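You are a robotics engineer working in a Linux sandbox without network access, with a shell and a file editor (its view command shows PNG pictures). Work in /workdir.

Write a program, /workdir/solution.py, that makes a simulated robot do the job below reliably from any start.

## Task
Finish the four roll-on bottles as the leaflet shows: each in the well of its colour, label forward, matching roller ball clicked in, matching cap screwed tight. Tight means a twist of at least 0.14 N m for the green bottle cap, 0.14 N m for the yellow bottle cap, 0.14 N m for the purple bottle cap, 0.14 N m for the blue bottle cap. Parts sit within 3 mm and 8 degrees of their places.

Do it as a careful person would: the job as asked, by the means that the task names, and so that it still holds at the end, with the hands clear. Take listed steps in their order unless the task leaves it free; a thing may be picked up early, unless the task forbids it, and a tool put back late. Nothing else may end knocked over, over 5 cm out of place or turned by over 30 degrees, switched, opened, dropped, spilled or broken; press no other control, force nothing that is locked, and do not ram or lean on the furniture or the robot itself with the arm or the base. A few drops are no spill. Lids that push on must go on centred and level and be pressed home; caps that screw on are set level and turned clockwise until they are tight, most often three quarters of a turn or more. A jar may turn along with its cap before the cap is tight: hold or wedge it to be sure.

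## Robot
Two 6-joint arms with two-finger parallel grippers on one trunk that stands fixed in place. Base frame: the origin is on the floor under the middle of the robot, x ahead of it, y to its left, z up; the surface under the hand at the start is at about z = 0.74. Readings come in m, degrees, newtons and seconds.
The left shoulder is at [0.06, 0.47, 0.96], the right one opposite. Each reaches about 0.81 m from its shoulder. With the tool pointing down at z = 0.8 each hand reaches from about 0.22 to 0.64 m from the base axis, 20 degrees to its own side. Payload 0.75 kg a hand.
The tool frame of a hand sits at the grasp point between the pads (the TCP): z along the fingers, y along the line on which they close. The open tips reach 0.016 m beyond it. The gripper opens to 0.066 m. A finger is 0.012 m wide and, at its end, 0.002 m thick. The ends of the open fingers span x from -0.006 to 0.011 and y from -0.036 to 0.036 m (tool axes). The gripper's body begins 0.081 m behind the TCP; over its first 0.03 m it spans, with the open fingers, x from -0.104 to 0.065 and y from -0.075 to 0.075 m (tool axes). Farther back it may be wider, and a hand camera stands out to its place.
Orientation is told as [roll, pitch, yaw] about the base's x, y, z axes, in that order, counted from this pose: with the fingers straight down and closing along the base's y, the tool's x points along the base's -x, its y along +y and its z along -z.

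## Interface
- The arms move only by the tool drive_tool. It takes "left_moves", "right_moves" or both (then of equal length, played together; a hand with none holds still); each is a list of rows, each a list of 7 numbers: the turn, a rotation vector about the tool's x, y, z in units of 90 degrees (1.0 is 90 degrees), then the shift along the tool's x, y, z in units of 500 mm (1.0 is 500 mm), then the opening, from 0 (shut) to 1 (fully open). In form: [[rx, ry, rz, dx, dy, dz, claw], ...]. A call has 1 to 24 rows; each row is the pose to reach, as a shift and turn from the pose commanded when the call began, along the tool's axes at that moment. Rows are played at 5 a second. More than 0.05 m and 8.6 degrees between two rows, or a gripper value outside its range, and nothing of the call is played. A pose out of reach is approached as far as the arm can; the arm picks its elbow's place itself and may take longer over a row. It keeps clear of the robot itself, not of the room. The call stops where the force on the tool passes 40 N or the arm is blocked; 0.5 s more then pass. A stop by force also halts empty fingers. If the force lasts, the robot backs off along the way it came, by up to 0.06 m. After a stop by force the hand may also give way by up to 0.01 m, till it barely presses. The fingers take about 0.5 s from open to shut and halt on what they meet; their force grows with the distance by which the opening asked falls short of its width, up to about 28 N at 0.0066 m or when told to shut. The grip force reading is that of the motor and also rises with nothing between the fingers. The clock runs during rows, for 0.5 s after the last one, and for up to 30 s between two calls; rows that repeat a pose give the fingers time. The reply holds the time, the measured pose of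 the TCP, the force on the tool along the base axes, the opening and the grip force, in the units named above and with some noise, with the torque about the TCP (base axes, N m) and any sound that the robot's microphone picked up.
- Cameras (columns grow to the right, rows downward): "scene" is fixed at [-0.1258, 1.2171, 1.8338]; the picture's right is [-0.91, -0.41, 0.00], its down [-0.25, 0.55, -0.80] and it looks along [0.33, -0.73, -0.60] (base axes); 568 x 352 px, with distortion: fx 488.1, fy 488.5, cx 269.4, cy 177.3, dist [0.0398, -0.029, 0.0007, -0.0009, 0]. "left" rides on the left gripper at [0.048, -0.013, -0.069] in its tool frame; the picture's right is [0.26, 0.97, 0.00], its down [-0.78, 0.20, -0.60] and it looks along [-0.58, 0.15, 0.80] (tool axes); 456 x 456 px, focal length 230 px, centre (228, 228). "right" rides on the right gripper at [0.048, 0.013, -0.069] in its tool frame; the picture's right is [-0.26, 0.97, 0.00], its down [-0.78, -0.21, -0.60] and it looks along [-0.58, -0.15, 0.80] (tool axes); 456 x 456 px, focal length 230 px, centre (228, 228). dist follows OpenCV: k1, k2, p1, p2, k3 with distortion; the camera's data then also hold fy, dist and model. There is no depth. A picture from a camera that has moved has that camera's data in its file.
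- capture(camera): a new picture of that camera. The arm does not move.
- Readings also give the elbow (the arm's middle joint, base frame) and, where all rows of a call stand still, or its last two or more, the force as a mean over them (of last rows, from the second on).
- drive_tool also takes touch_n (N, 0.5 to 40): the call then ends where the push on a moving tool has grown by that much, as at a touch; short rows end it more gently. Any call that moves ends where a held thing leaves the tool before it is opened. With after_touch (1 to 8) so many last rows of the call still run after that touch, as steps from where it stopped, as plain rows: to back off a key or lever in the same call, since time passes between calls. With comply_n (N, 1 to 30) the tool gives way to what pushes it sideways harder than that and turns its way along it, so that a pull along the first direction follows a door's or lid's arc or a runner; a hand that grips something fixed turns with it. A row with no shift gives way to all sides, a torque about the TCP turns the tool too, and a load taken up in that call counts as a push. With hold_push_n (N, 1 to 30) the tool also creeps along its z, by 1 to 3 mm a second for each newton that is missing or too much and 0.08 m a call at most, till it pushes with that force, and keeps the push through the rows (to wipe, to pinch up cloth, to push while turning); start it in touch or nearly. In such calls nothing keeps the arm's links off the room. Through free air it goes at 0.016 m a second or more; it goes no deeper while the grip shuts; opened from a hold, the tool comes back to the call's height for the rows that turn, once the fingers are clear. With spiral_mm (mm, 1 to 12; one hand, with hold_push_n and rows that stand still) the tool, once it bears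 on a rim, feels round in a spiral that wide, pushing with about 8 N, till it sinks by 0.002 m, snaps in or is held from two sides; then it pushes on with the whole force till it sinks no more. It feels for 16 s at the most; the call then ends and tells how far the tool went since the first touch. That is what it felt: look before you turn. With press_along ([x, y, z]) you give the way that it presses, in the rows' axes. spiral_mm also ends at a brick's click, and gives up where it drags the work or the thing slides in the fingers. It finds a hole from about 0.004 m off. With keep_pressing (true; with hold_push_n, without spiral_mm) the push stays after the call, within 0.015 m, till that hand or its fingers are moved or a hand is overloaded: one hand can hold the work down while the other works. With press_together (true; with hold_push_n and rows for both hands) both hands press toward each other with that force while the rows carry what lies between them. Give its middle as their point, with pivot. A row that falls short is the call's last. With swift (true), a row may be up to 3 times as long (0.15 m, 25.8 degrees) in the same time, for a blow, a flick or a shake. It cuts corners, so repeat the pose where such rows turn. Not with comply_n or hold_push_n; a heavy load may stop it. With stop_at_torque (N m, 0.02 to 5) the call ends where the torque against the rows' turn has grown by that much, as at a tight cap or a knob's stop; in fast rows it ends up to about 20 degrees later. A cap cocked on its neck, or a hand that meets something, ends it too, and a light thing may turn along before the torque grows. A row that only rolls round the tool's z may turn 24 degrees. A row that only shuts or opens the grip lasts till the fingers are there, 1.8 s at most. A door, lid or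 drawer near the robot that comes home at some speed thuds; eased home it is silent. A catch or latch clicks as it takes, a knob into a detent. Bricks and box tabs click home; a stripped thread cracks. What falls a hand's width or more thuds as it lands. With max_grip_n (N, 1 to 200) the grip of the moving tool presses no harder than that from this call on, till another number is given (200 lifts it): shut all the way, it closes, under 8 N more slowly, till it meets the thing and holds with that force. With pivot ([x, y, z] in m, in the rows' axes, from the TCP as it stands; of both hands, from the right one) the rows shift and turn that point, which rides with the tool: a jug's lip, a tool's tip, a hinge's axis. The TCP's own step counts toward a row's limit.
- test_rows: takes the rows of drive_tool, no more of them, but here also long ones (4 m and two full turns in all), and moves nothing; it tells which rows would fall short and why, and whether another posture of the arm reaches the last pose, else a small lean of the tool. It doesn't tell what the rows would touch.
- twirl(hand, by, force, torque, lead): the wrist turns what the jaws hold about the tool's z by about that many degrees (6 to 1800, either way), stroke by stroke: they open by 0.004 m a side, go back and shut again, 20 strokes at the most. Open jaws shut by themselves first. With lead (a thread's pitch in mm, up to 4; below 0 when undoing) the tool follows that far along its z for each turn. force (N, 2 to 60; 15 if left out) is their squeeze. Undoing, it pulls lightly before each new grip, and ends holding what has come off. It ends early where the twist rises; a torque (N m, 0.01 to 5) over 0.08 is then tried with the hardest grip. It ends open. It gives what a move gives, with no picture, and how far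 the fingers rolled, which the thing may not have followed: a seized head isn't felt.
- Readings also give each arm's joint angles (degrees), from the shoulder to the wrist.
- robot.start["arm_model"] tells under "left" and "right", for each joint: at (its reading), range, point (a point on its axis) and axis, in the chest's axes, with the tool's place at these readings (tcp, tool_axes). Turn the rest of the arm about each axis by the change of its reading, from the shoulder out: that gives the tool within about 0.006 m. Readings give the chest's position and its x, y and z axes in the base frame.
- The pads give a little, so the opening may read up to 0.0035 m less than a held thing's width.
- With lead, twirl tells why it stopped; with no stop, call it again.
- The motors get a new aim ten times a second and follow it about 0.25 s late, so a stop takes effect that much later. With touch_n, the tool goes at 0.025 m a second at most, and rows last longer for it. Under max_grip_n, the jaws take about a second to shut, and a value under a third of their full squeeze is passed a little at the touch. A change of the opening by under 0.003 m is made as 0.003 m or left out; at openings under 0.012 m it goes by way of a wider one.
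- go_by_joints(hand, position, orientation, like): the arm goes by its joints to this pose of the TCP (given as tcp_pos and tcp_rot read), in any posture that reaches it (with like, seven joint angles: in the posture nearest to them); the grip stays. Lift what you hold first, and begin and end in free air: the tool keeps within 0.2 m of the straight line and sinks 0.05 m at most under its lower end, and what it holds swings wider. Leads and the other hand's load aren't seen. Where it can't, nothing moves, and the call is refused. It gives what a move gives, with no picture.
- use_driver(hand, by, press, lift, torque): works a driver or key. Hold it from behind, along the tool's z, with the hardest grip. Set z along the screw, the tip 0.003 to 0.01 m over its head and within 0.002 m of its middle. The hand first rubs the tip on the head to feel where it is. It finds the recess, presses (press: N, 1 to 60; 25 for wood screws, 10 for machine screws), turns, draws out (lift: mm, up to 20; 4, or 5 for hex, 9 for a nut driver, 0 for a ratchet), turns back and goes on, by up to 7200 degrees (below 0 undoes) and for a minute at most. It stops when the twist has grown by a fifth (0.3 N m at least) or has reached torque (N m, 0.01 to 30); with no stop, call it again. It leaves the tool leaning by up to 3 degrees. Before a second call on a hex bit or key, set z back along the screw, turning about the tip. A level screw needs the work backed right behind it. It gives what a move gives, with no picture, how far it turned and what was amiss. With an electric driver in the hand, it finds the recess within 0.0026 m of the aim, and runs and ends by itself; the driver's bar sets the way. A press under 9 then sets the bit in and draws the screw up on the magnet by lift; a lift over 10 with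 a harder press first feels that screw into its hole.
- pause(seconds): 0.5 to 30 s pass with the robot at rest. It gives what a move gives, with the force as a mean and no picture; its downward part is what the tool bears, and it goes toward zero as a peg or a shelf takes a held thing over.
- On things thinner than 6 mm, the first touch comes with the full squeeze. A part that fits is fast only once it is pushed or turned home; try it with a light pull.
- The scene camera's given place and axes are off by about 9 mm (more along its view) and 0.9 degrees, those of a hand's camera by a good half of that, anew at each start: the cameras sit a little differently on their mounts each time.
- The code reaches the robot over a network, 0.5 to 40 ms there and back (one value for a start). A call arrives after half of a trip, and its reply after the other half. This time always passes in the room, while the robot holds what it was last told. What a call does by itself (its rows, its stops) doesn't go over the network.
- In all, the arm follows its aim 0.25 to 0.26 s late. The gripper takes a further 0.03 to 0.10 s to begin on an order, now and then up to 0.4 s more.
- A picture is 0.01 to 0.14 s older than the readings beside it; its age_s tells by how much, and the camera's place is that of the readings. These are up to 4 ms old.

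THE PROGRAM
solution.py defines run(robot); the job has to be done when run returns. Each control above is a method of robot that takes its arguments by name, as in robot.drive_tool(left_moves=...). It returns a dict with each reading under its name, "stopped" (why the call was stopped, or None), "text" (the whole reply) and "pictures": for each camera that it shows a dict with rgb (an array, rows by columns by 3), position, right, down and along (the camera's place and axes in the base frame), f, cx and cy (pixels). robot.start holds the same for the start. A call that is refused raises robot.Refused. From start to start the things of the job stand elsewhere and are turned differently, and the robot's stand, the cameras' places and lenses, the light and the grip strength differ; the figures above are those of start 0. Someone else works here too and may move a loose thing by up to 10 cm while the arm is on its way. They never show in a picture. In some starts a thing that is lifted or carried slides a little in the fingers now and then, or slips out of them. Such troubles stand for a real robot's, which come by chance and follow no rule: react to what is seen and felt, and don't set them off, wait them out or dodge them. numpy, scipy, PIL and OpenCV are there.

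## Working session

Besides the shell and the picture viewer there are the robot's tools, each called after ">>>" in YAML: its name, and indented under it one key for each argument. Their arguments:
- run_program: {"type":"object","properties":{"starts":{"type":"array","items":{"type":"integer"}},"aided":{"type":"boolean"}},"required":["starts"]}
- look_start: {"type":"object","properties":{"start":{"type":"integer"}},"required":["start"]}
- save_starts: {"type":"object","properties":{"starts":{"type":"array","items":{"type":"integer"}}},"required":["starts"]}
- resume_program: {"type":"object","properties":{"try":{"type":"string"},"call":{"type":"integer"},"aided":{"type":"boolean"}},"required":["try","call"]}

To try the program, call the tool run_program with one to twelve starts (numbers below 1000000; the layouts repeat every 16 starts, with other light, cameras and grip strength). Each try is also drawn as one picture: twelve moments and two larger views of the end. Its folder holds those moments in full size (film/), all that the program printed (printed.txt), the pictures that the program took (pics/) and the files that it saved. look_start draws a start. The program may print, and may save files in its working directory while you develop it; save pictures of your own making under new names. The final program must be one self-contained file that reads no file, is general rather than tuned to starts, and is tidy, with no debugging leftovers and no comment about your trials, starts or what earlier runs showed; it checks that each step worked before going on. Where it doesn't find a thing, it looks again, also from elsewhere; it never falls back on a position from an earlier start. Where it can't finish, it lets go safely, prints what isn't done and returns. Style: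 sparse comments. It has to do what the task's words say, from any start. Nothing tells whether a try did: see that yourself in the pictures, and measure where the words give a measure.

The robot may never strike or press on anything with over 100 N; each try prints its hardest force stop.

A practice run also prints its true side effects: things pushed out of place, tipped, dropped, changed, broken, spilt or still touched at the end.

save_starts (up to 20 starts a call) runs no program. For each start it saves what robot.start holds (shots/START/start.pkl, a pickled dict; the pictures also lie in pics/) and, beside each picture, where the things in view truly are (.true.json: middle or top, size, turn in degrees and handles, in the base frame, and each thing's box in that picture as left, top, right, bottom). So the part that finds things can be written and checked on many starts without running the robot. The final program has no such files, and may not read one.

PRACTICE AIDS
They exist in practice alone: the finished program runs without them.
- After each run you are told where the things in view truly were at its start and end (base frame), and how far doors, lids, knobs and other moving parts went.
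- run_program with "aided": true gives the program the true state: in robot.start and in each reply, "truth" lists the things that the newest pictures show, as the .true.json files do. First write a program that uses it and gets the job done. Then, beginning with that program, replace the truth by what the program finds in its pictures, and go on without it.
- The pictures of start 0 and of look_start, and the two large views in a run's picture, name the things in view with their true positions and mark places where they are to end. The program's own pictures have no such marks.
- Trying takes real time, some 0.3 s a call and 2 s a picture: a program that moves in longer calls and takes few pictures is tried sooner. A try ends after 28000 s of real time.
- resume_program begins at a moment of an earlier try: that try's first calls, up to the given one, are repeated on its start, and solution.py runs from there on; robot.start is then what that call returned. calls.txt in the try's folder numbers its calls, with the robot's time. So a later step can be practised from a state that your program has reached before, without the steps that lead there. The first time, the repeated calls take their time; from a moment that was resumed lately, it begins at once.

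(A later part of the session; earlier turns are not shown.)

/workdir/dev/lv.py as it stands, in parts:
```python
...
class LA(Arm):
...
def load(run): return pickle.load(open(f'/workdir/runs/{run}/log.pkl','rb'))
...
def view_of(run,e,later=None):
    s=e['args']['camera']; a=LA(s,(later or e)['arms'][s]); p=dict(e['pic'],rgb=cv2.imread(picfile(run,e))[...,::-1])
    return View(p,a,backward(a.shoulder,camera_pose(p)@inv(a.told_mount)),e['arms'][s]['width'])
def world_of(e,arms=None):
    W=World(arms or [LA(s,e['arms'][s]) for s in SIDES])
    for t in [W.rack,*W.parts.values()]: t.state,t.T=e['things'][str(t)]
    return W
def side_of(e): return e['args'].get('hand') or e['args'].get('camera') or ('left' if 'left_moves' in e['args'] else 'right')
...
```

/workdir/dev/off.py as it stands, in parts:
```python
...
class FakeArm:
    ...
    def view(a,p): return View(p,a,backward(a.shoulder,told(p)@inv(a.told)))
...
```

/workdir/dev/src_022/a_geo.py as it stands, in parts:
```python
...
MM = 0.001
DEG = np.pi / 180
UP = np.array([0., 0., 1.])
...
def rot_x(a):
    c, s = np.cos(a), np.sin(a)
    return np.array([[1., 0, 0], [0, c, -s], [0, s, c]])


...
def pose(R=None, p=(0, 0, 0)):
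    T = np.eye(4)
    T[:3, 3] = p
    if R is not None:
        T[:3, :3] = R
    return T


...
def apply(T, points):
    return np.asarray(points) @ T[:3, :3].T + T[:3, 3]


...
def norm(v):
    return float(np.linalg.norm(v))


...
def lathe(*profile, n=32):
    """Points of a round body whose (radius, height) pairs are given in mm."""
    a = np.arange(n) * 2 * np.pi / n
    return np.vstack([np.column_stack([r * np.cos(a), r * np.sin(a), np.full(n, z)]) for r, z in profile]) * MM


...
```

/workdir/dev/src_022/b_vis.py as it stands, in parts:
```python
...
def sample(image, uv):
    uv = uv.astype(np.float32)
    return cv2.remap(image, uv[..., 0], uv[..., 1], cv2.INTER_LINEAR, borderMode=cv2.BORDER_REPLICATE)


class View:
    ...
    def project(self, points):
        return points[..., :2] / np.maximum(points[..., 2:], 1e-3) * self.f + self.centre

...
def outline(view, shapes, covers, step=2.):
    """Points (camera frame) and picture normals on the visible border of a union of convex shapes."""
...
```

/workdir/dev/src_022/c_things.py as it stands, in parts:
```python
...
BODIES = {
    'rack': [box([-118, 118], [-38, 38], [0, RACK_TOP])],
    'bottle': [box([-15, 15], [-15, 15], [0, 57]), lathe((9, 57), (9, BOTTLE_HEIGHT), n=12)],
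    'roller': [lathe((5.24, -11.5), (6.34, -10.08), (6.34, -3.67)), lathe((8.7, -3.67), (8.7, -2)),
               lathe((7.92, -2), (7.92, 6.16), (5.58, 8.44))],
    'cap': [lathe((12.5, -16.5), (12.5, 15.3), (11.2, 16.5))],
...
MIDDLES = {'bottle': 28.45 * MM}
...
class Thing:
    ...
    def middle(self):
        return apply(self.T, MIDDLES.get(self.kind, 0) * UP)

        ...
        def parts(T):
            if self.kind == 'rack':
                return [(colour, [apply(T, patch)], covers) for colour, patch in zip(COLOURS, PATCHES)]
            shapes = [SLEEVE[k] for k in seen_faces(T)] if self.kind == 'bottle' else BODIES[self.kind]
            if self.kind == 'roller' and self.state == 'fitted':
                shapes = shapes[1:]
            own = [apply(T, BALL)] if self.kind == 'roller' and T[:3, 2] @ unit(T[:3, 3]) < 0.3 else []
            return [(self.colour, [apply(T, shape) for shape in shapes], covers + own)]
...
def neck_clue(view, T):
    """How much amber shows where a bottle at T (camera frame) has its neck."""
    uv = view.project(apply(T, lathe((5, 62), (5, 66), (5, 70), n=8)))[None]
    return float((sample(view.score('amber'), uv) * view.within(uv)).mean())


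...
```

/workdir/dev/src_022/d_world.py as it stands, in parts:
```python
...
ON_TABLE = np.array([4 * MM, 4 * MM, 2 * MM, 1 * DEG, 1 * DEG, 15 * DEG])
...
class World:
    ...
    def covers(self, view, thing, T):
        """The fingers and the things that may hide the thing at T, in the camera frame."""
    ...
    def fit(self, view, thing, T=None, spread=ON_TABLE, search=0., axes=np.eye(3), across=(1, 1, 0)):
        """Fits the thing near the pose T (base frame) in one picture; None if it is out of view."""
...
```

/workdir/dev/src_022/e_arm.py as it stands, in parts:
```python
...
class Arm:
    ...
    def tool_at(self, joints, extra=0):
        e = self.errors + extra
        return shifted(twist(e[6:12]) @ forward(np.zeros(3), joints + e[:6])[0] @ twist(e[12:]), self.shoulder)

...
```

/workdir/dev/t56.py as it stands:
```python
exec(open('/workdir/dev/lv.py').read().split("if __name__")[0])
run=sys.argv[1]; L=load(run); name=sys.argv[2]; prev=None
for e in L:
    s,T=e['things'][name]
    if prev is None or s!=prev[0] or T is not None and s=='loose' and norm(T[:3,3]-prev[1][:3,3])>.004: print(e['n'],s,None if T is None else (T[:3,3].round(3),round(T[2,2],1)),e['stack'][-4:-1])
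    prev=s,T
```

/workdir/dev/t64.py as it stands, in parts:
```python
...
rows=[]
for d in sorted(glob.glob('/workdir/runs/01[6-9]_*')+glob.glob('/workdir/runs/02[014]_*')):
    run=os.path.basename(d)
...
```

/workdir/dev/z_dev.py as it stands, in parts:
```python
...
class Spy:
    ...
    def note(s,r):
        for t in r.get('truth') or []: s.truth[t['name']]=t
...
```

```bash
cd /workdir && sed -i "s/glob.glob('\/workdir\/runs\/01\[6-9\]_\*')/glob.glob('\/workdir\/runs\/019_*')/" dev/t64.py && python3 dev/t64.py; python3 - <<'E'
exec(open('/workdir/dev/lv.py').read().split("if __name__")[0])
np.set_printoptions(precision=2,suppress=True,linewidth=200)
L=load('024_start52')
for e in L[529:536]:
    if e['name']=='drive_tool':
        A=LA('right',e['arms']['right']); A.note(e['reply']); d=e['arms']['right']
        print(e['n'],'goal',d['goal']/DEG,'err',(A.joints-d['goal'])/DEG,'way',d['way'],'trim',d['trim']/DEG)
E
```

```text
237
0 rms [1.5 1.4 1.6] p99 [4.8 4.6 4.8]
1 rms [1.1 1.2 1.3] p99 [4.  3.2 4.6]
2 rms [1.  1.2 1.7] p99 [2.8 3.3 4. ]
3 rms [1.3 1.5 1.8] p99 [3.9 4.4 4. ]
024_start54 189 None [-0.5  1.1  2.2  5.7] [  5.7   8.  -17.3] w20.9 [ 1.  1.  1.  1. -1. -1.] [ 1.  1.  1.  1. -1. -1.] [ 0.1  0.6  0.   0.1 -0.3 -0.3]
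024_start53 449 yellow roller [ 0.9  3.3 -2.4 -4.3] [-4.3 -0.1 -0.9] w15.8 [ 1.  1. -1.  1. -1.  1.] [ 1.  1.  1. -1. -1. -1.] [ 0.1  0.1 -0.4  0.  -0.2  0.1]
021_start46 327 green cap [ 1.7  0.8 -2.8 -3.9] [-3.9 -1.  -2.6] w24.0 [-1.  1. -1.  1. -1. -1.] [-1.  1.  1.  1. -1. -1.] [ 0.  -0.2 -0.2 -0.   0.1 -0.2]
021_start46 494 purple cap [ 1.9 -1.5 -2.8 -3.9] [-3.9 -0.6 -1.1] w24.0 [ 1.  1. -1.  1. -1. -1.] [ 1.  1. -1.  1. -1. -1.] [ 0.  -0.   0.1  0.2 -0.3 -0.2]
024_start53 105 yellow bottle [ 3.7 -1.5 -3.8 -3.8] [-3.8  1.4 -4.2] w29.2 [-1.  1. -1.  1. -1.  1.] [ 1.  1.  1.  1. -1.  1.] [ 0.  -0.3  0.3 -0.  -0.3  0.2]
021_start43 56 green roller [-0.7  1.2 -2.  -3.6] [-3.6 -0.7  2.4] w22.2 [ 1.  1.  1.  1. -1. -1.] [-1.  1. -1.  1. -1. -1.] [-0.  -0.3  0.5 -0.1 -0.4 -0. ]
021_start41 333 green cap [ 1.   0.6 -2.4 -3.2] [-3.2 -2.3 -2. ] w23.8 [-1.  1. -1. -1. -1. -1.] [ 1.  1.  1.  1. -1.  1.] [-0.  -0.1 -0.2 -0.   0.1  0.1]
019_start47 177 green roller [ 1.5  1.5 -2.3 -3.2] [-3.2 -0.1 -0.6] w15.0 [ 1.  1. -1.  1. -1. -1.] [ 1.  1.  1. -1. -1.  1.] [ 0.1 -0.  -0.3  0.1  0.1  0.2]
019_start43 55 purple roller [ 0.9 -0.6 -2.  -3.1] [-3.1 -0.1 -1. ] w21.9 [-1.  1. -1. -1. -1.  1.] [-1.  1. -1. -1. -1.  1.] [-0.1 -0.2  0.3 -0.1 -0.3 -0.1]
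021_start43 358 green cap [-0.7 -1.9  1.5  3.1] [ 3.1 -1.5 -2.5] w24.0 [-1.  1. -1.  1. -1.  1.] [-1.  1.  1.  1. -1. -1.] [-0.2 -0.  -0.5  0.3  0.2  0.1]
024_start54 417 yellow cap [ 3.3 -0.4  2.7  2.9] [ 2.9 -0.6  2.7] w23.4 [-1.  1.  1.  1. -1. -1.] [-1.  1. -1.  1. -1. -1.] [-0.5 -0.2 -0.1  0.2 -0.1 -0.1]
021_start44 207 green roller [ 2.   2.1 -2.6 -2.9] [-2.9  0.8 -0.4] w14.3 [-1.  1. -1.  1. -1.  1.] [-1.  1.  1.  1. -1. -1.] [-0.1 -0.1 -0.3  0.  -0.   0.1]
530 goal [ 34.5   43.83  71.71   3.66  61.36 115.18] err [ 0.16 -0.19  0.09  0.03 -0.09  0.16] way [ 1.  1. -1.  1. -1.  1.] trim [0. 0. 0. 0. 0. 0.]
532 goal [ 34.44  46.6   72.29   3.83  58.05 114.52] err [-0.03 -0.09  0.34  0.22 -0.09  0.06] way [-1.  1.  1.  1. -1. -1.] trim [0. 0. 0. 0. 0. 0.]
534 goal [ 34.44  48.08  72.41   3.92  56.46 114.35] err [ 0.06 -0.02  0.23 -0.11  0.09  0.06] way [ 1.  1.  1.  1. -1. -1.] trim [ 0.02  0.08 -0.27 -0.14  0.08 -0.03]
535 goal [ 34.44  48.95  72.41   3.97  55.58 114.26] err [-0.06  0.39 -1.06  0.11  0.46 -0.31] way [-1.  1. -1.  1. -1. -1.] trim [-0.01  0.12 -0.47 -0.07  0.06 -0.06]
536 goal [ 34.44  48.95  72.41   3.97  55.58 114.26] err [-0.06  0.45 -1.18  0.04  0.19  0.04] way [-1.  1. -1.  1. -1. -1.] trim [-0.01  0.12 -0.47 -0.07  0.06 -0.06]
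```

```bash
cd /workdir && python3 dev/lv.py 024_start53 117 175 p; python3 dev/t56.py 024_start53 'green roller' | head -5; grep -n "amber" src/*.py; python3 dev/lv.py 024_start53 120 160 | grep -v LOOK | cut -c1-150
```

```text
1 lost None ['g:2013', 'find_all:1703', 'survey:1485']
49 loose (array([0.32, 0.2 , 0.75]), np.float64(-0.1)) ['travel:1514', 'follow:2007', 'follow:967']
332 lost (array([0.32, 0.2 , 0.75]), np.float64(-0.1)) ['travel:1514', 'follow:2007', 'follow:967']
src/b_vis.py:62:            elif name == 'amber':
src/c_things.py:188:    """How much amber shows where a bottle at T (camera frame) has its neck."""
src/c_things.py:190:    return float((sample(view.score('amber'), uv) * view.within(uv)).mean())
120 l set_on/insert/fetch/take/travel/park/travel 19 t202 p [271.3 449.3 278.6] err [ 1.2 -0.8 -1.4] 0.2 F [ 4.1 -1.2  1.5] Tz 0.04 w65.9 g0 
121 r set_on/insert/fetch/take/travel 20 t206 p [360.2  -4.8  71.3] err [-2.7  1.5  1.5] 0.1 F [-3.8 -3.9  1.6] Tz 0.06 w65.9 g0 
123 r set_on/insert/fetch/take/move 3 t208 p [362.7  -7.9  38.9] err [-1.1 -0.7 -3. ] 0.4 F [-1.  -1.9  2.3] Tz 0.02 w42.8 g0 
125 r set_on/insert/fetch/take/move 3 t209 p [365.9  -4.5  31.2] err [2.2 2.6 3.3] 0.7 F [-1.6 -1.6  1. ] Tz 0.10 w42.8 g0 
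126 r set_on/insert/fetch/take/move 3 t210 p [363.1  -9.1  19.2] err [-0.7 -2.  -0.8] 0.2 F [0.4 0.2 0.8] Tz 0.02 w42.8 g0 
127 r set_on/insert/fetch/take/open_to 1 t211 p [363.4  -9.5  19. ] err [-0.4 -2.4 -1. ] 0.2 F [-0.2  0.7  4.8] Tz 0.00 w30.6 g33 
128 r set_on/insert/fetch/take/move 4 t212 p [362.5  -9.7  58. ] err [-1.3 -2.6 -2. ] 0.5 F [ 0.5  1.  -4.7] Tz -0.10 w30.2 g33 
130 r set_on/insert/fetch/put_down/travel 24 t218 p [322.   58.5 117. ] err [-17.9 -17.8  24. ] 70.6 F [0.5 0.1 1.3] Tz 0.14 w29.2 g33 
131 r set_on/insert/fetch/put_down/travel 15 t221 p [338.2  76.5  92.8] err [-1.7  0.1 -0.3] 0.3 F [-2.6 -3.8  1.8] Tz -0.03 w29.2 g33 
133 r set_on/insert/fetch/put_down/move 3 t222 p [340.   83.1  78.6] err [-1.2  6.6 13.4] 1.3 F [-3.2 -2.9  8.8] Tz -0.06 w29.2 g33 
134 r set_on/insert/fetch/put_down/move 4 t224 p [341.1  87.2  77.6] err [-0.  10.7 25.3] 2.8 F [-3.8 -3.1 19.9] Tz -0.03 w29.2 g33 
135 r set_on/insert/fetch/put_down/let_go/open_to 1 t225 p [344.1  75.4  49.9] err [ 2.9 -1.1 -2.4] 0.4 F [ 0.4 -0.2  1.9] Tz 0.06 w40.3 g0 
136 r set_on/insert/fetch/put_down/let_go/move 5 t226 p [341.8  84.7 117.7] err [ 0.5 -2.5 -9.8] 1.1 F [ 1.2 -0.4 -3.6] Tz 0.08 w40.3 g0 
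137 r ert/fetch/examine/look_at/travel/park/travel 24 t232 p [ 302.6 -383.7  273.4] err [32.5 66.2 -6.6] 21.0 F [4.3 1.  1.1] Tz -0.05 w40.3 g0 
138 r ert/fetch/examine/look_at/travel/park/travel 5 t233 p [ 268.8 -451.7  277.6] err [-1.3 -1.8 -2.4] 0.3 F [3.3 0.3 1. ] Tz -0.01 w40.3 g0 
139 l set_on/insert/fetch/examine/look_at/travel 21 t238 p [316.7  69.9  74.7] err [-4.1 -0.9 -0.1] 0.3 F [-0.2 -0.4  2.1] Tz 0.09 w65.9 g0 
141 l nsert/fetch/examine/find/find/look_at/travel 9 t241 p [332.6  89.1 137.1] err [-1.3  0.2  1.2] 0.3 F [ 4.4 -5.7 -0.3] Tz 0.01 w65.9 g0 
143 l nsert/fetch/examine/find/find/look_at/travel 4 t242 p [293.1 157.2 137.1] err [-0.5  1.6  1.1] 0.1 F [ 4.1 -4.5 -1.6] Tz -0.01 w65.9 g0 
145 l set_on/insert/fetch/take/travel 6 t245 p [341.6 145.2  78.3] err [ 0.3 -1.5  0.9] 0.2 F [-3.3  4.2  0.1] Tz -0.02 w65.9 g0 
147 l set_on/insert/fetch/take/move 3 t246 p [340.4 147.   50.5] err [-1.2  0.4  1.1] 0.1 F [ 0.7 -1.4  1.1] Tz -0.05 w42.8 g0 
149 l set_on/insert/fetch/take/move 3 t247 p [348.6 144.4  43.1] err [ 7.  -2.2  7.8] 1.8 F [ 2.9 -0.1 13.6] Tz -0.02 w43.2 g1 
150 l set_on/insert/fetch/take/move 3 t248 p [353.2 142.9  41.2] err [11.7 -3.6 13.8] 2.5 F [ 4.8  0.5 21.6] Tz 0.07 w44.3 g3 
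151 l set_on/insert/fetch/take/open_to 1 t254 p [352.1 141.1  41.4] err [10.5 -5.4 14. ] 2.5 F [ 1.5  1.  28.7] Tz 0.10 w31.0 g33 
152 l set_on/insert/fetch/take/move 3 t255 p [339.2 144.8  62.1] err [-2.3 -1.7 -5.2] 1.0 F [-0.7  0.4 -3.2] Tz 0.03 w0.0 g26 
153 l set_on/insert/fetch/find/find/look_at/travel 4 t257 p [347.7 160.2 134.2] err [ 2.5 -1.5 -1.8] 0.4 F [ 0.  -0.8 -3. ] Tz 0.05 w65.9 g0 
155 l set_on/insert/fetch/find/find/look_at/travel 4 t258 p [293.4 157.1 134.9] err [ 0.9 -0.9 -1.1] 0.2 F [ 3.6 -3.9 -1. ] Tz -0.06 w65.9 g0 
157 l set_on/insert/fetch/take/travel 23 t265 p [375.2 139.   85.5] err [-9.3 -1.3  8.1] 22.5 F [-5.4  3.5  1. ] Tz 0.00 w65.9 g0 
158 l set_on/insert/fetch/take/travel 5 t266 p [384.1 140.3  76.5] err [-0.4 -0.  -0.9] 0.2 F [-6.1  4.1  1.1] Tz 0.02 w65.9 g0 
160 l set_on/insert/fetch/take/move 3 t267 p [383.6 141.1  47.7] err [-0.3  1.9 -1.7] 0.4 F [-1.5  0.3  1.6] Tz -0.09 w42.8 g0 
```

View /workdir/v/a.png

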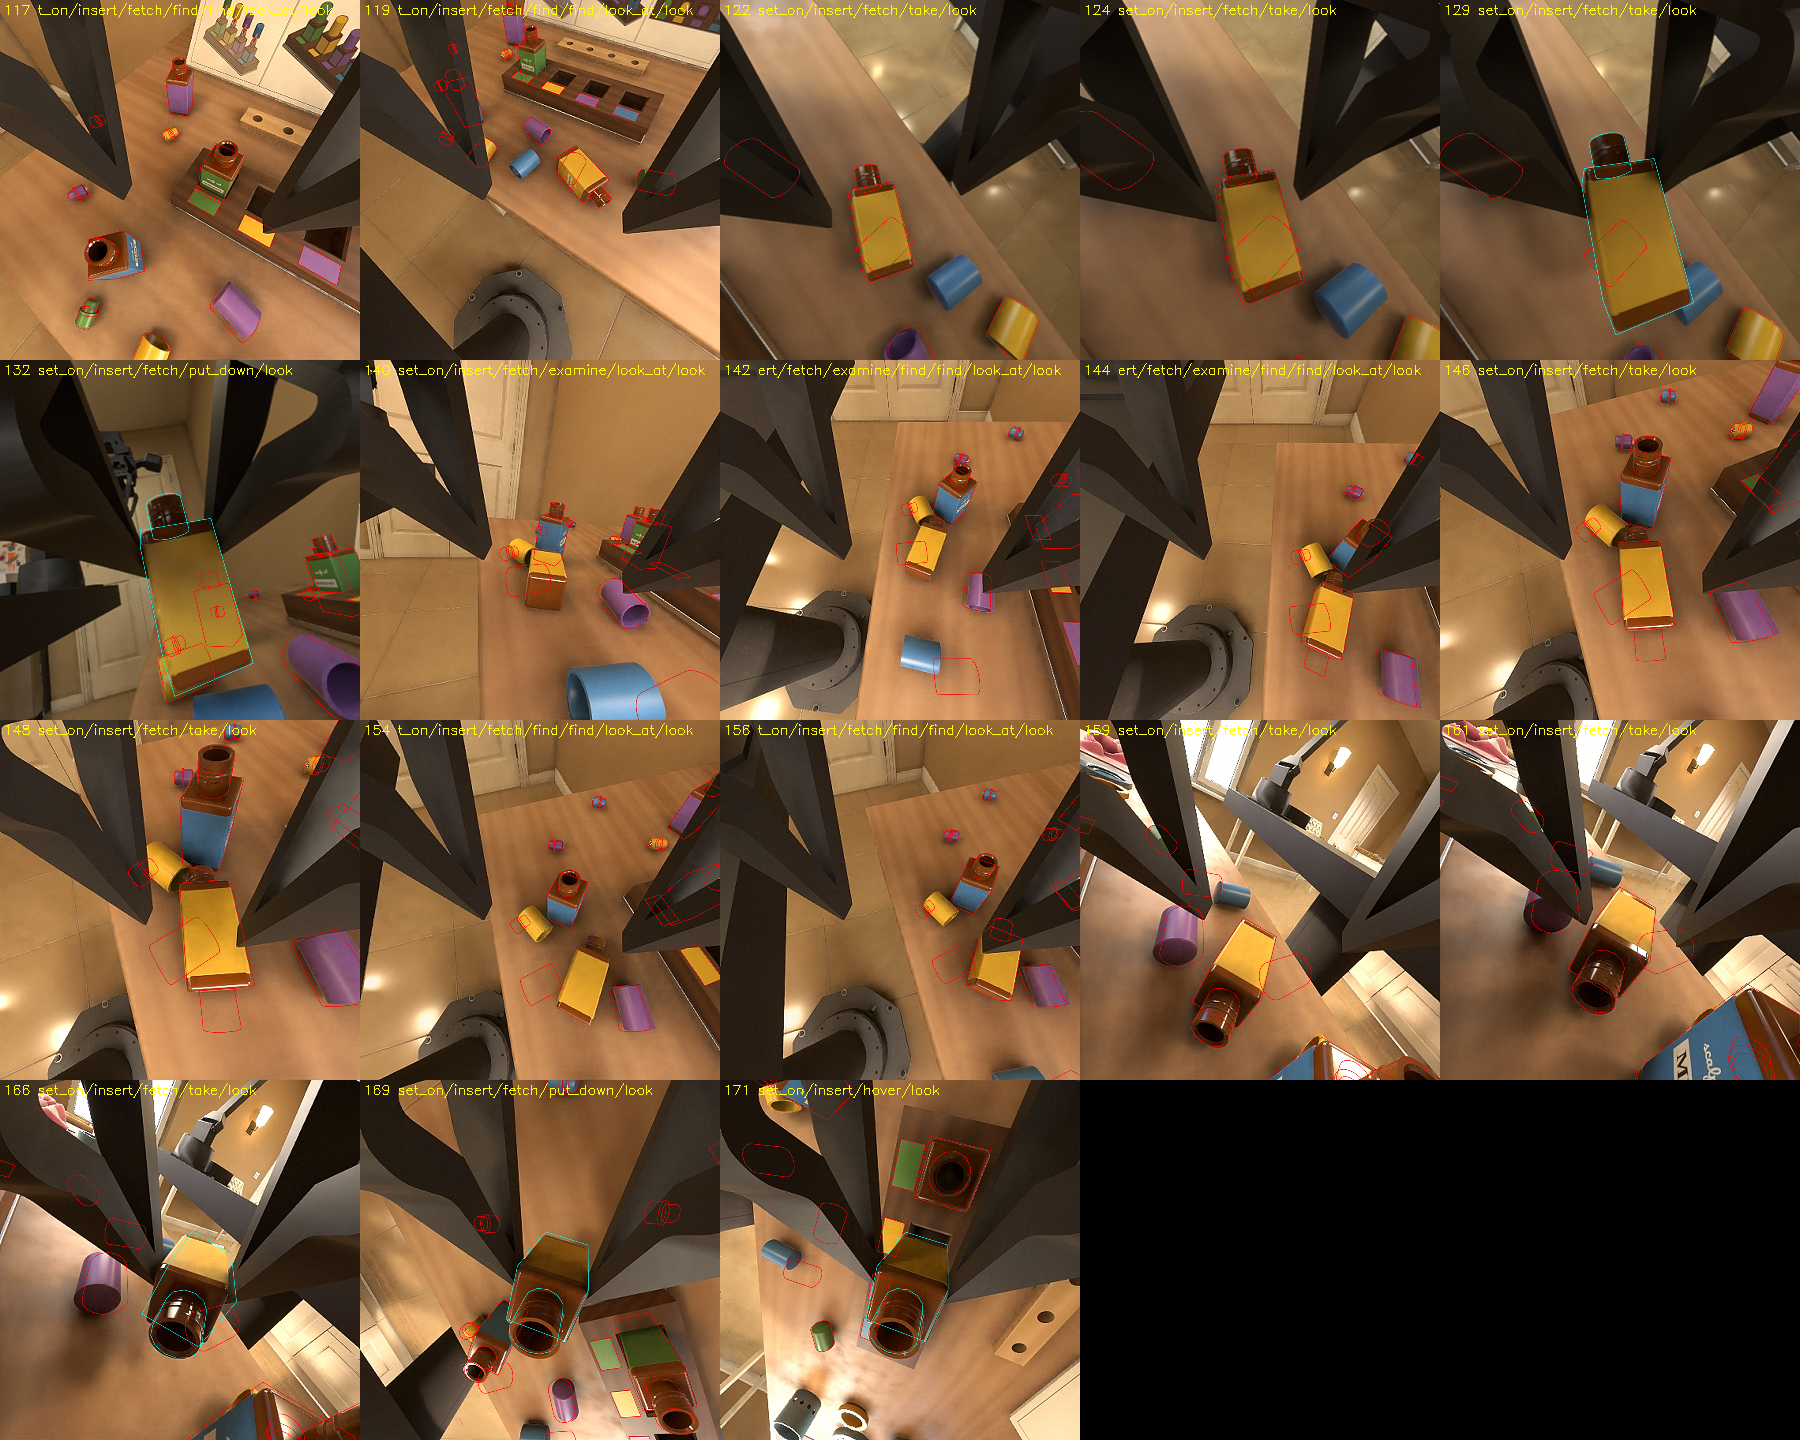

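```bash
cd /workdir && sed -n 1,200p src/b_vis.py
```

```text
# ---------------------------------------------------------------- pictures

WOOD = np.array([0.32, -0.46])
MOUNTS = {'left': pose(turn(np.radians([-31.15, -23.98, 72.42])), [0.0478, -0.0127, -0.069]),
          'right': pose(turn(np.radians([-25.7, -33.37, 100.8])), [0.0478, 0.0127, -0.069])}
BLADE = np.array([[8.09, 0.3, 15.56], [7.9, 1.93, 15.97], [-1.49, 0, 14.31], [18.69, 24.43, -36.39],
                  [-27.33, 7.26, -57.08], [18, 5.5, -37.8], [-1.3, 1, 13.8]]) * MM
KNUCKLE = np.array([[18, 5, -34], [25, 5, -41], [25, 26, -41], [19, 26, -35], [20, 6, -62], [20, 27, -62],
                    [-27, 7, -53], [-27, 7, -62], [-27, 26, -62], [25, 6, -52], [25, 27, -52]]) * MM


def jaws(shape, width):
    return [(shape + [0, width / 2, 0]) * [1, sign, 1] for sign in (-1, 1)]


def sample(image, uv):
    uv = uv.astype(np.float32)
    return cv2.remap(image, uv[..., 0], uv[..., 1], cv2.INTER_LINEAR, borderMode=cv2.BORDER_REPLICATE)


class View:
    """A hand camera's picture; u and v are its log colour ratios, balanced on the wooden table."""

    def __init__(self, picture, arm=None, joints=None, width=0.066):
        self.rgb = np.asarray(picture['rgb'], np.float32)
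        self.f, self.centre = picture['f'], np.array([picture['cx'], picture['cy']]) - 0.5
        self.arm, self.joints, self.width = arm, joints, width
        smooth = cv2.GaussianBlur(self.rgb, (0, 0), 0.7)
        log = np.log(smooth + 4)
        u, v, self.value = log[..., 0] - log[..., 1], log[..., 2] - log[..., 1], smooth.max(2)
        wood = (abs(u - WOOD[0] - 0.03) < 0.15) & (abs(v - WOOD[1]) < 0.25) & (self.value > 60)
        self.wood = np.array([np.median(u[wood]), np.median(v[wood])]) if wood.mean() > 0.05 else WOOD
        cast = np.clip(self.wood - WOOD, -0.1, 0.1) * 0.7
        self.u, self.v = (u - cast[0]).astype(np.float32), (v - cast[1]).astype(np.float32)
        self.scores = {}

    @property
    def tool(self):
        return self.arm.tool_at(self.joints)

    @property
    def camera(self):
        return self.tool @ self.arm.mount

    def fingers(self):
        back = inv(self.arm.mount)
        return [apply(back, jaw) for shape in (BLADE, KNUCKLE) for jaw in jaws(shape, self.width)]

    def score(self, name):
        if name not in self.scores:
            u, v, value = self.u, self.v, self.value
            if name == 'green':
                m = np.minimum(ramp(u + 0.06 * v, 0.1, -0.1), ramp(v - 0.3 * u, -0.15, -0.35)) * ramp(value, 14, 30)
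            elif name == 'blue':
                m = np.minimum(ramp(u + 0.3 * v, 0.02, -0.14), ramp(v, -0.34, -0.16)) * ramp(value, 20, 38)
            elif name == 'purple':
                m = np.minimum(ramp(u, 0.04, 0.18), ramp(v + 1.2 * u, 0.2, 0.52))
                m = np.minimum(m, ramp(u - 0.6 * v, 0.72, 0.54)) * ramp(value, 20, 38)
            elif name == 'yellow':
                m = np.minimum(ramp(u + 0.1 * v, 0.48, 0.34), ramp(u, -0.02, 0.1))
                m = np.minimum(m, ramp(v + 0.9 * (u - 0.28), -0.62, -0.92)) * ramp(value, 30, 55)
            elif name == 'amber':
                m = np.minimum(ramp(v, -0.7, -1.0), ramp(u, 0.42, 0.54)) * ramp(value, 14, 30)
            else:
                m = -0.8 * np.log(value + 10)
            self.scores[name] = m.astype(np.float32)
        return self.scores[name]

    def project(self, points):
        return points[..., :2] / np.maximum(points[..., 2:], 1e-3) * self.f + self.centre

    def within(self, uv, margin=3):
        return ((uv > margin) & (uv < np.array(self.value.shape[::-1]) - 1 - margin)).all(-1)

    def on_plane(self, uv, height, camera):
        ray = camera[:3, :3] @ np.append((uv - self.centre) / self.f, 1)
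        return camera[:3, 3] + ray * (height - camera[2, 3]) / min(ray[2], -1e-3)

    def mask(self, shapes, grow=0):
        m = np.zeros(self.value.shape, np.uint8)
        for shape in shapes:
            if shape[:, 2].min() > 0.002:
                cv2.fillConvexPoly(m, np.round(Hull(self, shape).uv).astype(np.int32), 1)
        return cv2.dilate(m, np.ones((2 * grow + 1,) * 2, np.uint8)) > 0


class Hull:
    """The outline of a convex shape in a picture."""

    def __init__(self, view, shape):
        uv = view.project(shape)
        order = cv2.convexHull(uv.astype(np.float32), returnPoints=False)[:, 0]
        self.points, self.uv = shape[order], uv[order]
        edge = np.roll(self.uv, -1, 0) - self.uv
        self.lengths = np.linalg.norm(edge, axis=1) + 1e-9
        self.normals = np.column_stack([edge[:, 1], -edge[:, 0]]) / self.lengths[:, None]

    def holds(self, uv, margin=0.):
        return (uv @ self.normals.T - (self.uv * self.normals).sum(1) < margin).all(1)

    def samples(self, step):
        ends = np.concatenate([[0], np.cumsum(self.lengths)])
        along = np.arange(step / 2, min(ends[-1], 4000), step)
        k = np.searchsorted(ends, along) - 1
        a = along - ends[k]
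        sharp = (self.normals * np.roll(self.normals, 1, 0)).sum(1) < 0.8
        keep = ~(sharp[k] & (a < 1.2) | np.roll(sharp, -1)[k] & (self.lengths[k] - a < 1.2))
        a = (a / self.lengths[k])[:, None]
        start, end = self.points[k], np.roll(self.points, -1, 0)[k]
        a = a * start[:, 2:] / (a * start[:, 2:] + (1 - a) * end[:, 2:])
        return (start * (1 - a) + end * a)[keep], self.normals[k][keep]


def outline(view, shapes, covers, step=2.):
    """Points (camera frame) and picture normals on the visible border of a union of convex shapes."""
    hulls = [Hull(view, shape) for shape in shapes if shape[:, 2].min() > 0.01]
    covers = [Hull(view, shape) for shape in covers if shape[:, 2].min() > 0.002]
    rows = [np.zeros((0, 5))]
    for hull in hulls:
        points, normals = hull.samples(step)
        uv = view.project(points)
        keep = view.within(uv)
        for other in hulls:
            if other is not hull:
                keep &= ~other.holds(uv + 0.6 * normals, 0.3)
        for cover in covers:
            keep &= ~cover.holds(uv, 2.5)
        rows.append(np.hstack([points, normals])[keep])
    rows = np.vstack(rows)
    return rows[:, :3], rows[:, 3:]


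def find_edges(view, name, uv, normals, reach):
    """How far along each normal the colour ends, and how clear that edge is."""
    half = int(2 * reach)
    t = np.arange(-half - 6, half + 7) * 0.5
    total = np.cumsum(sample(view.score(name), uv[:, None] + t[:, None] * normals[:, None]), 1)
    i = np.arange(6, 2 * half + 7)
    fall = (total[:, i - 1] - total[:, i - 5] - total[:, i + 4] + total[:, i]) / 4
    best = np.argmax(fall * (1 - 0.35 * (t[i] / reach) ** 2), 1)
    offset, fine = t[i][best], np.arange(-12, 13) * 0.25
    for _ in range(2):
        profile = sample(view.rgb, uv[:, None] + (offset[:, None] + fine)[..., None] * normals[:, None])
        contrast = profile[:, 2:6].mean(1) - profile[:, -6:-2].mean(1)
        level = np.einsum('ntc,nc->nt', profile, contrast)
        slope = np.maximum(level[:, :-2] - level[:, 2:], 0)[:, 3:-3] ** 2
        offset = offset + (slope * fine[4:-4]).sum(1) / (slope.sum(1) + 1e-9)
    strength = np.linalg.norm(contrast, axis=1) / (profile.mean((1, 2)) + 40)
    return offset, ramp(fall[np.arange(len(uv)), best], 0.2, 0.45) * ramp(strength, 0.04, 0.15)


class Fit:
    """Moves a rigid model until its outline lies on the picture's colour edges.

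    model(T) lists (colour, shapes, covers) in the camera frame for the model's pose T there. The guess
    is trusted to spread (three shifts, three turns) along axes, given in the camera frame. The outline
    may be swollen or stretched by about slack pixels.
    """

    def __init__(self, view, model, guess, spread, axes=None, start=None, reaches=(6, 4, 3, 2), slack=0.2):
        self.T = guess if start is None else start
        self.good = self.seen = self.shown = 0.
        self.axes = np.eye(3) if axes is None else axes
        prior = np.diag(np.append(spread, [slack] * 3) ** -2.)
        for reach in reaches:
            found = self.measure(view, model, reach)
            if found is None:
                return
            J, offset, clear = found
            back = np.append(self.difference(guess), [0] * 3)
            x, scale = np.zeros(9), max(0.5, 0.3 * reach)
            for _ in range(6):
                weight = clear / (1 + ((offset - J @ x) / scale) ** 2) ** (2 if reach <= 3 else 1) / (1.4 * scale) ** 2
                data = J.T @ (J * weight[:, None])
                x = np.linalg.solve(data + prior, J.T @ (weight * offset) + prior @ back)
            self.T = pose(turn(self.axes @ x[3:6]) @ self.T[:3, :3], self.T[:3, 3] + self.axes @ x[:3])
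        error = offset - J @ x
        hits = clear * np.exp(-0.5 * (error / 0.8) ** 4)
        self.good, self.seen, self.shown = hits.mean(), 2 * hits.sum(), 2 * len(hits)
        pull = J.T @ (weight * error)
        share = data[:6, 6:] @ np.linalg.inv((data + prior)[6:, 6:])
        self.information = data[:6, :6] - share @ data[6:, :6]
        self.pull = pull[:6] - share @ (pull - prior @ x)[6:]

    def difference(self, T):
        """The shift and turn from the fitted pose to T, along the fit's axes."""
        spin = Rotation.from_matrix(T[:3, :3] @ self.T[:3, :3].T).as_rotvec()
        return np.concatenate([(T[:3, 3] - self.T[:3, 3]) @ self.axes, spin @ self.axes])

    def measure(self, view, model, reach):
        rows = []
        for name, shapes, covers in model(self.T):
            points, normals = outline(view, shapes, covers)
            if len(points):
                g = np.column_stack([normals, -(normals * points[:, :2]).sum(1) / points[:, 2]]) * view.f / points[:, 2:]
                rows.append(np.column_stack([g @ self.axes, np.cross(points - self.T[:3, 3], g) @ self.axes,
                                             normals ** 2, 1.4 * normals.prod(1),
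                                             *find_edges(view, name, view.project(points), normals, reach)]))
        if sum(map(len, rows)) < 8:
            return None
```

```bash
cd /workdir && cat > dev/t65.py <<'E'
exec(open('/workdir/dev/lv.py').read().split("if __name__")[0])
FL=pose(rot_x(np.pi),2*MIDDLES['bottle']*UP)
def ev(view,T,covers):
    points,normals=outline(view,[apply(T,lathe((8.5,60),(8.5,74),n=16))],covers+[apply(T,BODIES['bottle'][0])],1.)
    if len(points)<8: return len(points),0,0
    t=np.arange(-4,5.)[:,None]
    p=np.log(sample(view.rgb,view.project(points)[:,None]+t*normals[:,None])+8)
    d=np.linalg.norm(p[:,3:]-p[:,:-3],axis=2).max(1)
    e=(p[:,3:]-p[:,:-3]).mean(2).max(1)
    return len(points),np.median(d),np.median(e)
for run,name in [(r,n) for r,n in (('024_start53','yellow'),('024_start54','blue'))]:
    L=load(run)
    for i,e in enumerate(L):
        if e['name']!='capture' or 'things' not in e: continue
        tr=[t for t in e['reply'].get('truth') or [] if t['name']==name+' roll-on bottle' and abs(t['tilt']-90)<3 and t['centre'][2]<.76]
        if not tr: continue
        for j in range(i,min(i+12,len(L))):
            W=world_of(L[j]); b=W.parts['bottle',name]
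            if b.state=='loose' and b.lying and norm(b.middle[:2]-tr[0]['centre'][:2])<.016: break
        else: continue
        if (np.array(tr[0]['centre'])-b.middle)@b.T[:3,2]<0: b.T=b.T@FL
        v=view_of(run,e); f=W.fit(v,b,spread=ON_TABLE*.6)
        if not f or f.good<.5: continue
        c=W.covers(v,b,b.T)
        print(run,e['n'],'d %.2f'%norm(f.T[:3,3]),'true %3d %.2f %.2f'%ev(v,f.T,c),'| false %3d %.2f %.2f'%ev(v,f.T@FL,c),'| old %.2f %.2f'%(neck_clue(v,f.T),neck_clue(v,f.T@FL)))
E
python3 dev/t65.py
```

```text
024_start53 112 d 0.19 true  87 0.79 0.33 | false  29 0.06 0.01 | old 0.43 0.32
024_start53 114 d 0.21 true  73 1.11 0.59 | false  10 0.06 0.00 | old 0.54 0.30
024_start53 119 d 0.24 true  43 1.23 0.61 | false  30 0.06 0.02 | old 0.72 0.27
024_start53 122 d 0.14 true  68 1.16 0.61 | false  81 0.04 0.02 | old 0.27 0.01
024_start53 124 d 0.11 true  86 1.56 0.85 | false 108 0.04 0.01 | old 0.46 0.20
024_start53 140 d 0.15 true   0 0.00 0.00 | false  35 0.15 0.09 | old 0.00 0.94
024_start53 142 d 0.20 true  30 1.21 0.43 | false  43 0.07 0.03 | old 0.35 0.00
024_start53 144 d 0.20 true  24 1.29 0.32 | false  91 0.06 0.03 | old 0.57 0.00
024_start53 146 d 0.13 true  49 1.19 0.44 | false 128 0.06 0.01 | old 0.42 0.00
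024_start53 148 d 0.11 true  56 0.95 0.33 | false 167 0.05 0.01 | old 0.48 0.00
024_start53 154 d 0.19 true  43 0.72 0.39 | false  95 0.06 0.02 | old 0.51 0.00
024_start53 156 d 0.20 true   0 0.00 0.00 | false  64 0.07 0.04 | old 0.00 0.00
024_start53 159 d 0.15 true  98 1.20 0.53 | false  17 0.06 0.02 | old 0.22 0.09
024_start53 161 d 0.14 true  90 1.75 0.97 | false   0 0.00 0.00 | old 0.32 0.00
024_start53 216 d 0.14 true  79 1.12 0.49 | false  75 0.07 0.02 | old 0.44 0.08
024_start53 218 d 0.11 true 104 1.32 0.63 | false  93 0.07 0.02 | old 0.31 0.21
024_start54 182 d 0.20 true  74 0.99 0.30 | false  73 0.40 0.23 | old 0.13 0.27
024_start54 184 d 0.14 true  48 1.23 0.64 | false 110 0.19 0.10 | old 0.22 0.39
024_start54 186 d 0.12 true  55 1.35 0.70 | false 135 0.19 0.08 | old 0.23 0.30
024_start54 199 d 0.12 true  55 0.98 0.54 | false 135 0.24 0.12 | old 0.25 0.39
024_start54 234 d 0.22 true   0 0.00 0.00 | false   0 0.00 0.00 | old 0.08 0.00
024_start54 279 d 0.17 true   0 0.00 0.00 | false   5 0.00 0.00 | old 0.00 0.01
024_start54 332 d 0.36 true   0 0.00 0.00 | false   0 0.00 0.00 | old 0.01 0.10
024_start54 366 d 0.23 true   0 0.00 0.00 | false   0 0.00 0.00 | old 0.73 0.75
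024_start54 369 d 0.23 true   0 0.00 0.00 | false   0 0.00 0.00 | old 0.00 0.00
024_start54 408 d 0.22 true   0 0.00 0.00 | false   0 0.00 0.00 | old 0.39 0.64
024_start54 437 d 0.19 true   0 0.00 0.00 | false   0 0.00 0.00 | old 0.00 0.99
024_start54 455 d 0.21 true   3 0.00 0.00 | false   0 0.00 0.00 | old 0.31 0.81
024_start54 458 d 0.22 true  26 1.01 0.52 | false   6 0.00 0.00 | old 0.02 0.07
024_start54 497 d 0.21 true   3 0.00 0.00 | false   0 0.00 0.00 | old 0.46 0.29
024_start54 533 d 0.19 true   0 0.00 0.00 | false  18 0.48 0.02 | old 0.00 0.00
```

```bash
cd /workdir && cat > dev/t66.py <<'E'
exec(open('/workdir/dev/lv.py').read().split("if __name__")[0])
np.set_printoptions(precision=1,suppress=True,linewidth=200)
for d in sorted(glob.glob('/workdir/runs/01[6-9]_*')+glob.glob('/workdir/runs/02[014]_*')):
    run=os.path.basename(d)
    if not os.path.exists(d+'/log.pkl'): continue
    L=load(run); out=[]; n=0
    for i,e in enumerate(L[:-1]):
        if e['name']=='capture' and 'arms' in e:
            s=side_of(e); a,b=e['arms'][s]['grasp'],L[i+1]['arms'][s]['grasp']
            if a is None or b is None: continue
            st=e['stack'][-3].split(':')[0]; dd=(b-a)[:3,3]/MM; n+=st=='take'
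            if e['arms'][s]['held'].endswith('bottle'): dd=(apply(b,.04*UP)-apply(a,.04*UP))/MM
            if st!='take' and norm(dd)>1.3 or norm(dd)>3.5: out.append('%s%d:%s(%.1f,%.1f)'%(st[0],e['n'],e['arms'][s]['held'].split()[1][0],dd[0],dd[2]))
    print(run,n,' '.join(out))
E
python3 dev/t66.py
```

```text
016_start32 0 f187:b(-0.3,-1.3) f230:r(-1.1,-1.3) f232:r(-0.2,1.6) f246:r(1.7,-0.5) f325:r(0.8,-2.9) f340:r(1.8,-0.8) i369:r(1.8,-0.9)
016_start33 0 f67:b(1.4,-2.4) f555:c(-1.2,-0.6)
016_start34 0 f59:b(0.3,1.8) i223:r(-0.9,-3.8) f253:r(2.4,-0.8)
016_start35 0 f136:b(0.8,-2.3) i222:r(-0.9,2.9) p253:r(1.0,-2.8) f297:r(0.5,-1.6) i300:r(2.2,0.9)
016_start36 0 f546:c(1.3,0.3) f695:c(-1.4,-0.5)
016_start37 0 f127:b(-1.7,1.3) f143:b(-1.3,-0.2) f255:r(-2.9,0.1) f282:r(0.5,-1.9) f380:c(-1.6,-0.2) f665:c(1.2,-2.7) f682:c(-2.6,-3.1)
016_start38 0 f262:r(1.6,-1.7) f330:r(-1.2,-0.7)
016_start39 0 m76:c(-1.0,3.9) f162:b(1.5,-2.8) f211:b(1.2,-3.1) f258:r(3.4,0.6) f288:r(1.8,-0.9) f304:r(-1.0,2.3) i446:c(-3.7,-1.8)
017_start33 0 f67:b(0.9,-2.4)
018_start36 0 f479:c(1.9,0.9) f630:c(-1.6,-0.3)
019_start40 0 f106:b(-0.9,-2.0) f136:b(0.1,-1.5) f150:b(0.3,-2.4) f180:b(-1.0,-1.3) f206:r(-0.4,1.2) i297:r(1.4,2.6) f324:c(-3.6,1.9)
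019_start41 0 f563:r(1.4,-2.9) f653:c(0.4,-1.4) f736:c(0.5,-1.6)
019_start42 0 f218:r(3.7,-0.5) f261:r(1.2,-0.5) f290:r(2.4,-3.3)
019_start43 0 f224:r(-2.3,-0.7) f254:r(1.8,-2.9) f271:r(2.5,-3.0) f306:r(-1.5,-1.3) i534:c(-2.2,0.8)
019_start44 0 f69:b(0.7,-2.0) i122:b(1.4,-4.1) i158:b(0.2,-2.3) f230:b(0.7,-2.6) i266:b(1.2,-3.1) f335:r(3.5,0.5) f403:r(-0.2,-2.1) f562:r(2.5,2.0) f751:c(1.4,-0.3)
019_start45 0 f257:r(6.8,-6.2) f299:r(2.2,0.6) f328:c(1.9,0.0)
019_start46 0 f60:b(1.3,0.3) f200:r(3.2,1.0) f232:r(0.2,2.3) f259:r(2.4,-1.2) f286:r(2.0,-1.4) f301:r(3.8,-0.4) p324:r(-4.7,1.4)
019_start47 0 f60:b(0.5,-2.6) f88:b(0.1,-2.5) f353:r(-1.1,1.6)
021_start41 0 i62:b(1.7,3.7) f90:b(-1.4,-0.2) i228:r(1.0,2.3) f249:r(1.6,-4.1) f335:c(-1.1,-1.2) f436:c(-1.4,-0.4)
021_start43 0 f257:r(-1.7,-1.3) f360:c(1.9,-0.3)
021_start44 0 f71:b(0.5,-1.3) i119:b(0.6,-1.6) i183:b(0.9,-2.5) f209:r(1.2,-1.5) f225:r(1.5,0.8) f276:r(-0.4,-3.1) f321:r(3.5,0.8) f514:c(1.3,0.3)
021_start46 0 f156:b(1.4,0.1) f206:r(1.6,-0.5) f230:r(4.0,-1.3) f255:r(2.2,-0.8) f296:r(1.7,-0.5) f569:c(1.7,0.4)
024_start52 0 f57:b(-1.4,-0.4) f565:r(1.7,0.8) f589:r(1.5,-3.4)
024_start53 0 f129:b(1.3,0.3) f169:b(-1.7,1.4) r207:b(1.6,-1.8) f307:b(7.6,16.3) f479:r(0.0,-2.2) f521:r(0.3,-2.5) f579:r(-1.5,-0.4) f593:r(-0.5,-2.2) f808:c(-0.3,-2.1) f886:c(-0.0,-2.1)
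024_start54 0 i59:b(1.6,0.6) i109:b(1.2,0.4) f260:r(2.0,-1.0) i347:c(1.2,-1.8)
```

```bash
cd /workdir && cat > dev/t67.py <<'E'
exec(open('/workdir/dev/lv.py').read().split("if __name__")[0])
R={'take':[],'put_down':[]}
for d in sorted(glob.glob('/workdir/runs/019_*')+glob.glob('/workdir/runs/02[014]_*')):
    run=os.path.basename(d); L=load(run)
    for e in L:
        st=[x.split(':')[0] for x in e['stack']]
        if e['name']=='drive_tool' and 'move' in st and st[st.index('move')-1] in R:
            s=side_of(e); A=LA(s,e['arms'][s]); A.note(e['reply']); G=A.tool_at(A.goal)
            R[st[st.index('move')-1]].append(((A.tool-G)[2,3]/MM,A.force[2],run,e['n']))
for k,v in R.items():
    print(k,len(v),[(round(a,1),b,r[2:3]+r[-2:],n) for a,b,r,n in sorted(v,key=lambda r:-r[0])[:14]])
    print('  F',[(round(a,1),b) for a,b,r,n in sorted(v,key=lambda r:-r[1])[:16]])
E
python3 dev/t67.py | sed 's/np.float64//g'; sed -n 200,260p src/b_vis.py
```

```text
take 959 [((18.3), (8.1), '454', 201), ((16.8), (27.1), '454', 188), ((13.8), (21.6), '453', 150), ((9.8), (18.0), '454', 200), ((9.3), (15.1), '454', 187), ((7.8), (13.6), '453', 149), ((5.8), (0.7), '453', 104), ((4.0), (1.4), '945', 488), ((4.0), (-2.0), '453', 452), ((4.0), (-3.1), '946', 600), ((3.9), (2.8), '143', 542), ((3.7), (-2.8), '453', 451), ((3.6), (1.8), '942', 54), ((3.6), (-2.9), '146', 568)]
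  F [((16.8), (27.1)), ((13.8), (21.6)), ((9.8), (18.0)), ((9.3), (15.1)), ((7.8), (13.6)), ((18.3), (8.1)), ((0.2), (7.3)), ((-0.1), (6.8)), ((-0.2), (6.6)), ((0.3), (6.2)), ((0.4), (6.1)), ((0.2), (6.1)), ((0.9), (6.0)), ((0.2), (5.6)), ((-0.2), (5.6)), ((0.6), (5.5))]
put_down 124 [((38.4), (1.5), '946', 326), ((25.3), (19.9), '453', 134), ((25.1), (27.5), '946', 325), ((13.4), (8.8), '453', 133), ((3.5), (5.0), '944', 73), ((3.3), (3.5), '146', 573), ((3.3), (2.5), '943', 61), ((2.7), (3.8), '144', 73), ((2.2), (5.5), '453', 228), ((2.1), (1.1), '146', 333), ((2.0), (4.5), '453', 211), ((1.9), (1.5), '945', 333), ((1.8), (2.5), '945', 159), ((1.8), (5.5), '942', 125)]
  F [((25.1), (27.5)), ((25.3), (19.9)), ((1.1), (11.0)), ((0.5), (9.6)), ((13.4), (8.8)), ((0.3), (8.3)), ((1.4), (7.4)), ((1.4), (7.2)), ((0.9), (7.0)), ((1.0), (6.5)), ((0.7), (6.5)), ((1.4), (6.4)), ((1.2), (6.1)), ((1.2), (5.6)), ((1.5), (5.5)), ((1.8), (5.5))]
            return None
        rows = np.vstack(rows)
        return rows[:, :9], rows[:, 9], rows[:, 10]


def best_shift(view, model, T, shifts, blur=1.5):
    """Of the shifts (camera frame), the one that puts the model's outline best on its colour's edge."""
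    total = np.zeros(len(shifts))
    for name, shapes, covers in model(T):
        points, normals = outline(view, shapes, covers, 5.)
        if len(points):
            uv, score = view.project(points + shifts[:, None]), cv2.GaussianBlur(view.score(name), (0, 0), blur)
            total += np.clip(sample(score, uv - 2.5 * normals) - sample(score, uv + 2.5 * normals), -0.1, 0.6).sum(1)
    return shifted(T, shifts[np.argmax(total)])


def lattice(reach, step):
    ticks = [np.arange(-r, r + 1e-9, step) for r in np.broadcast_to(reach, 3)]
    return np.stack(np.meshgrid(*ticks), -1).reshape(-1, 3)


def find_mount(views, side):
    """The camera's true place on the hand, from where it sees the open fingers."""
    first = views[0]
    mean = View(dict(rgb=np.mean([view.rgb for view in views], 0), f=first.f,
                     cx=first.centre[0] + 0.5, cy=first.centre[1] + 0.5))
    pairs = list(zip(jaws(BLADE, first.width), jaws(KNUCKLE, first.width)))

    def model(T):
        return [('dark', [apply(T, blade)], [apply(T, knuckle)]) for blade, knuckle in pairs]

    guess = inv(MOUNTS[side])
    start = best_shift(mean, model, guess, lattice(18 * MM, 1.5 * MM))
    fit = Fit(mean, model, guess, [5 * MM] * 3 + [0.3 * DEG] * 3, start=start, reaches=(6, 4, 3, 2, 2))
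    return inv(fit.T), fit.good
```

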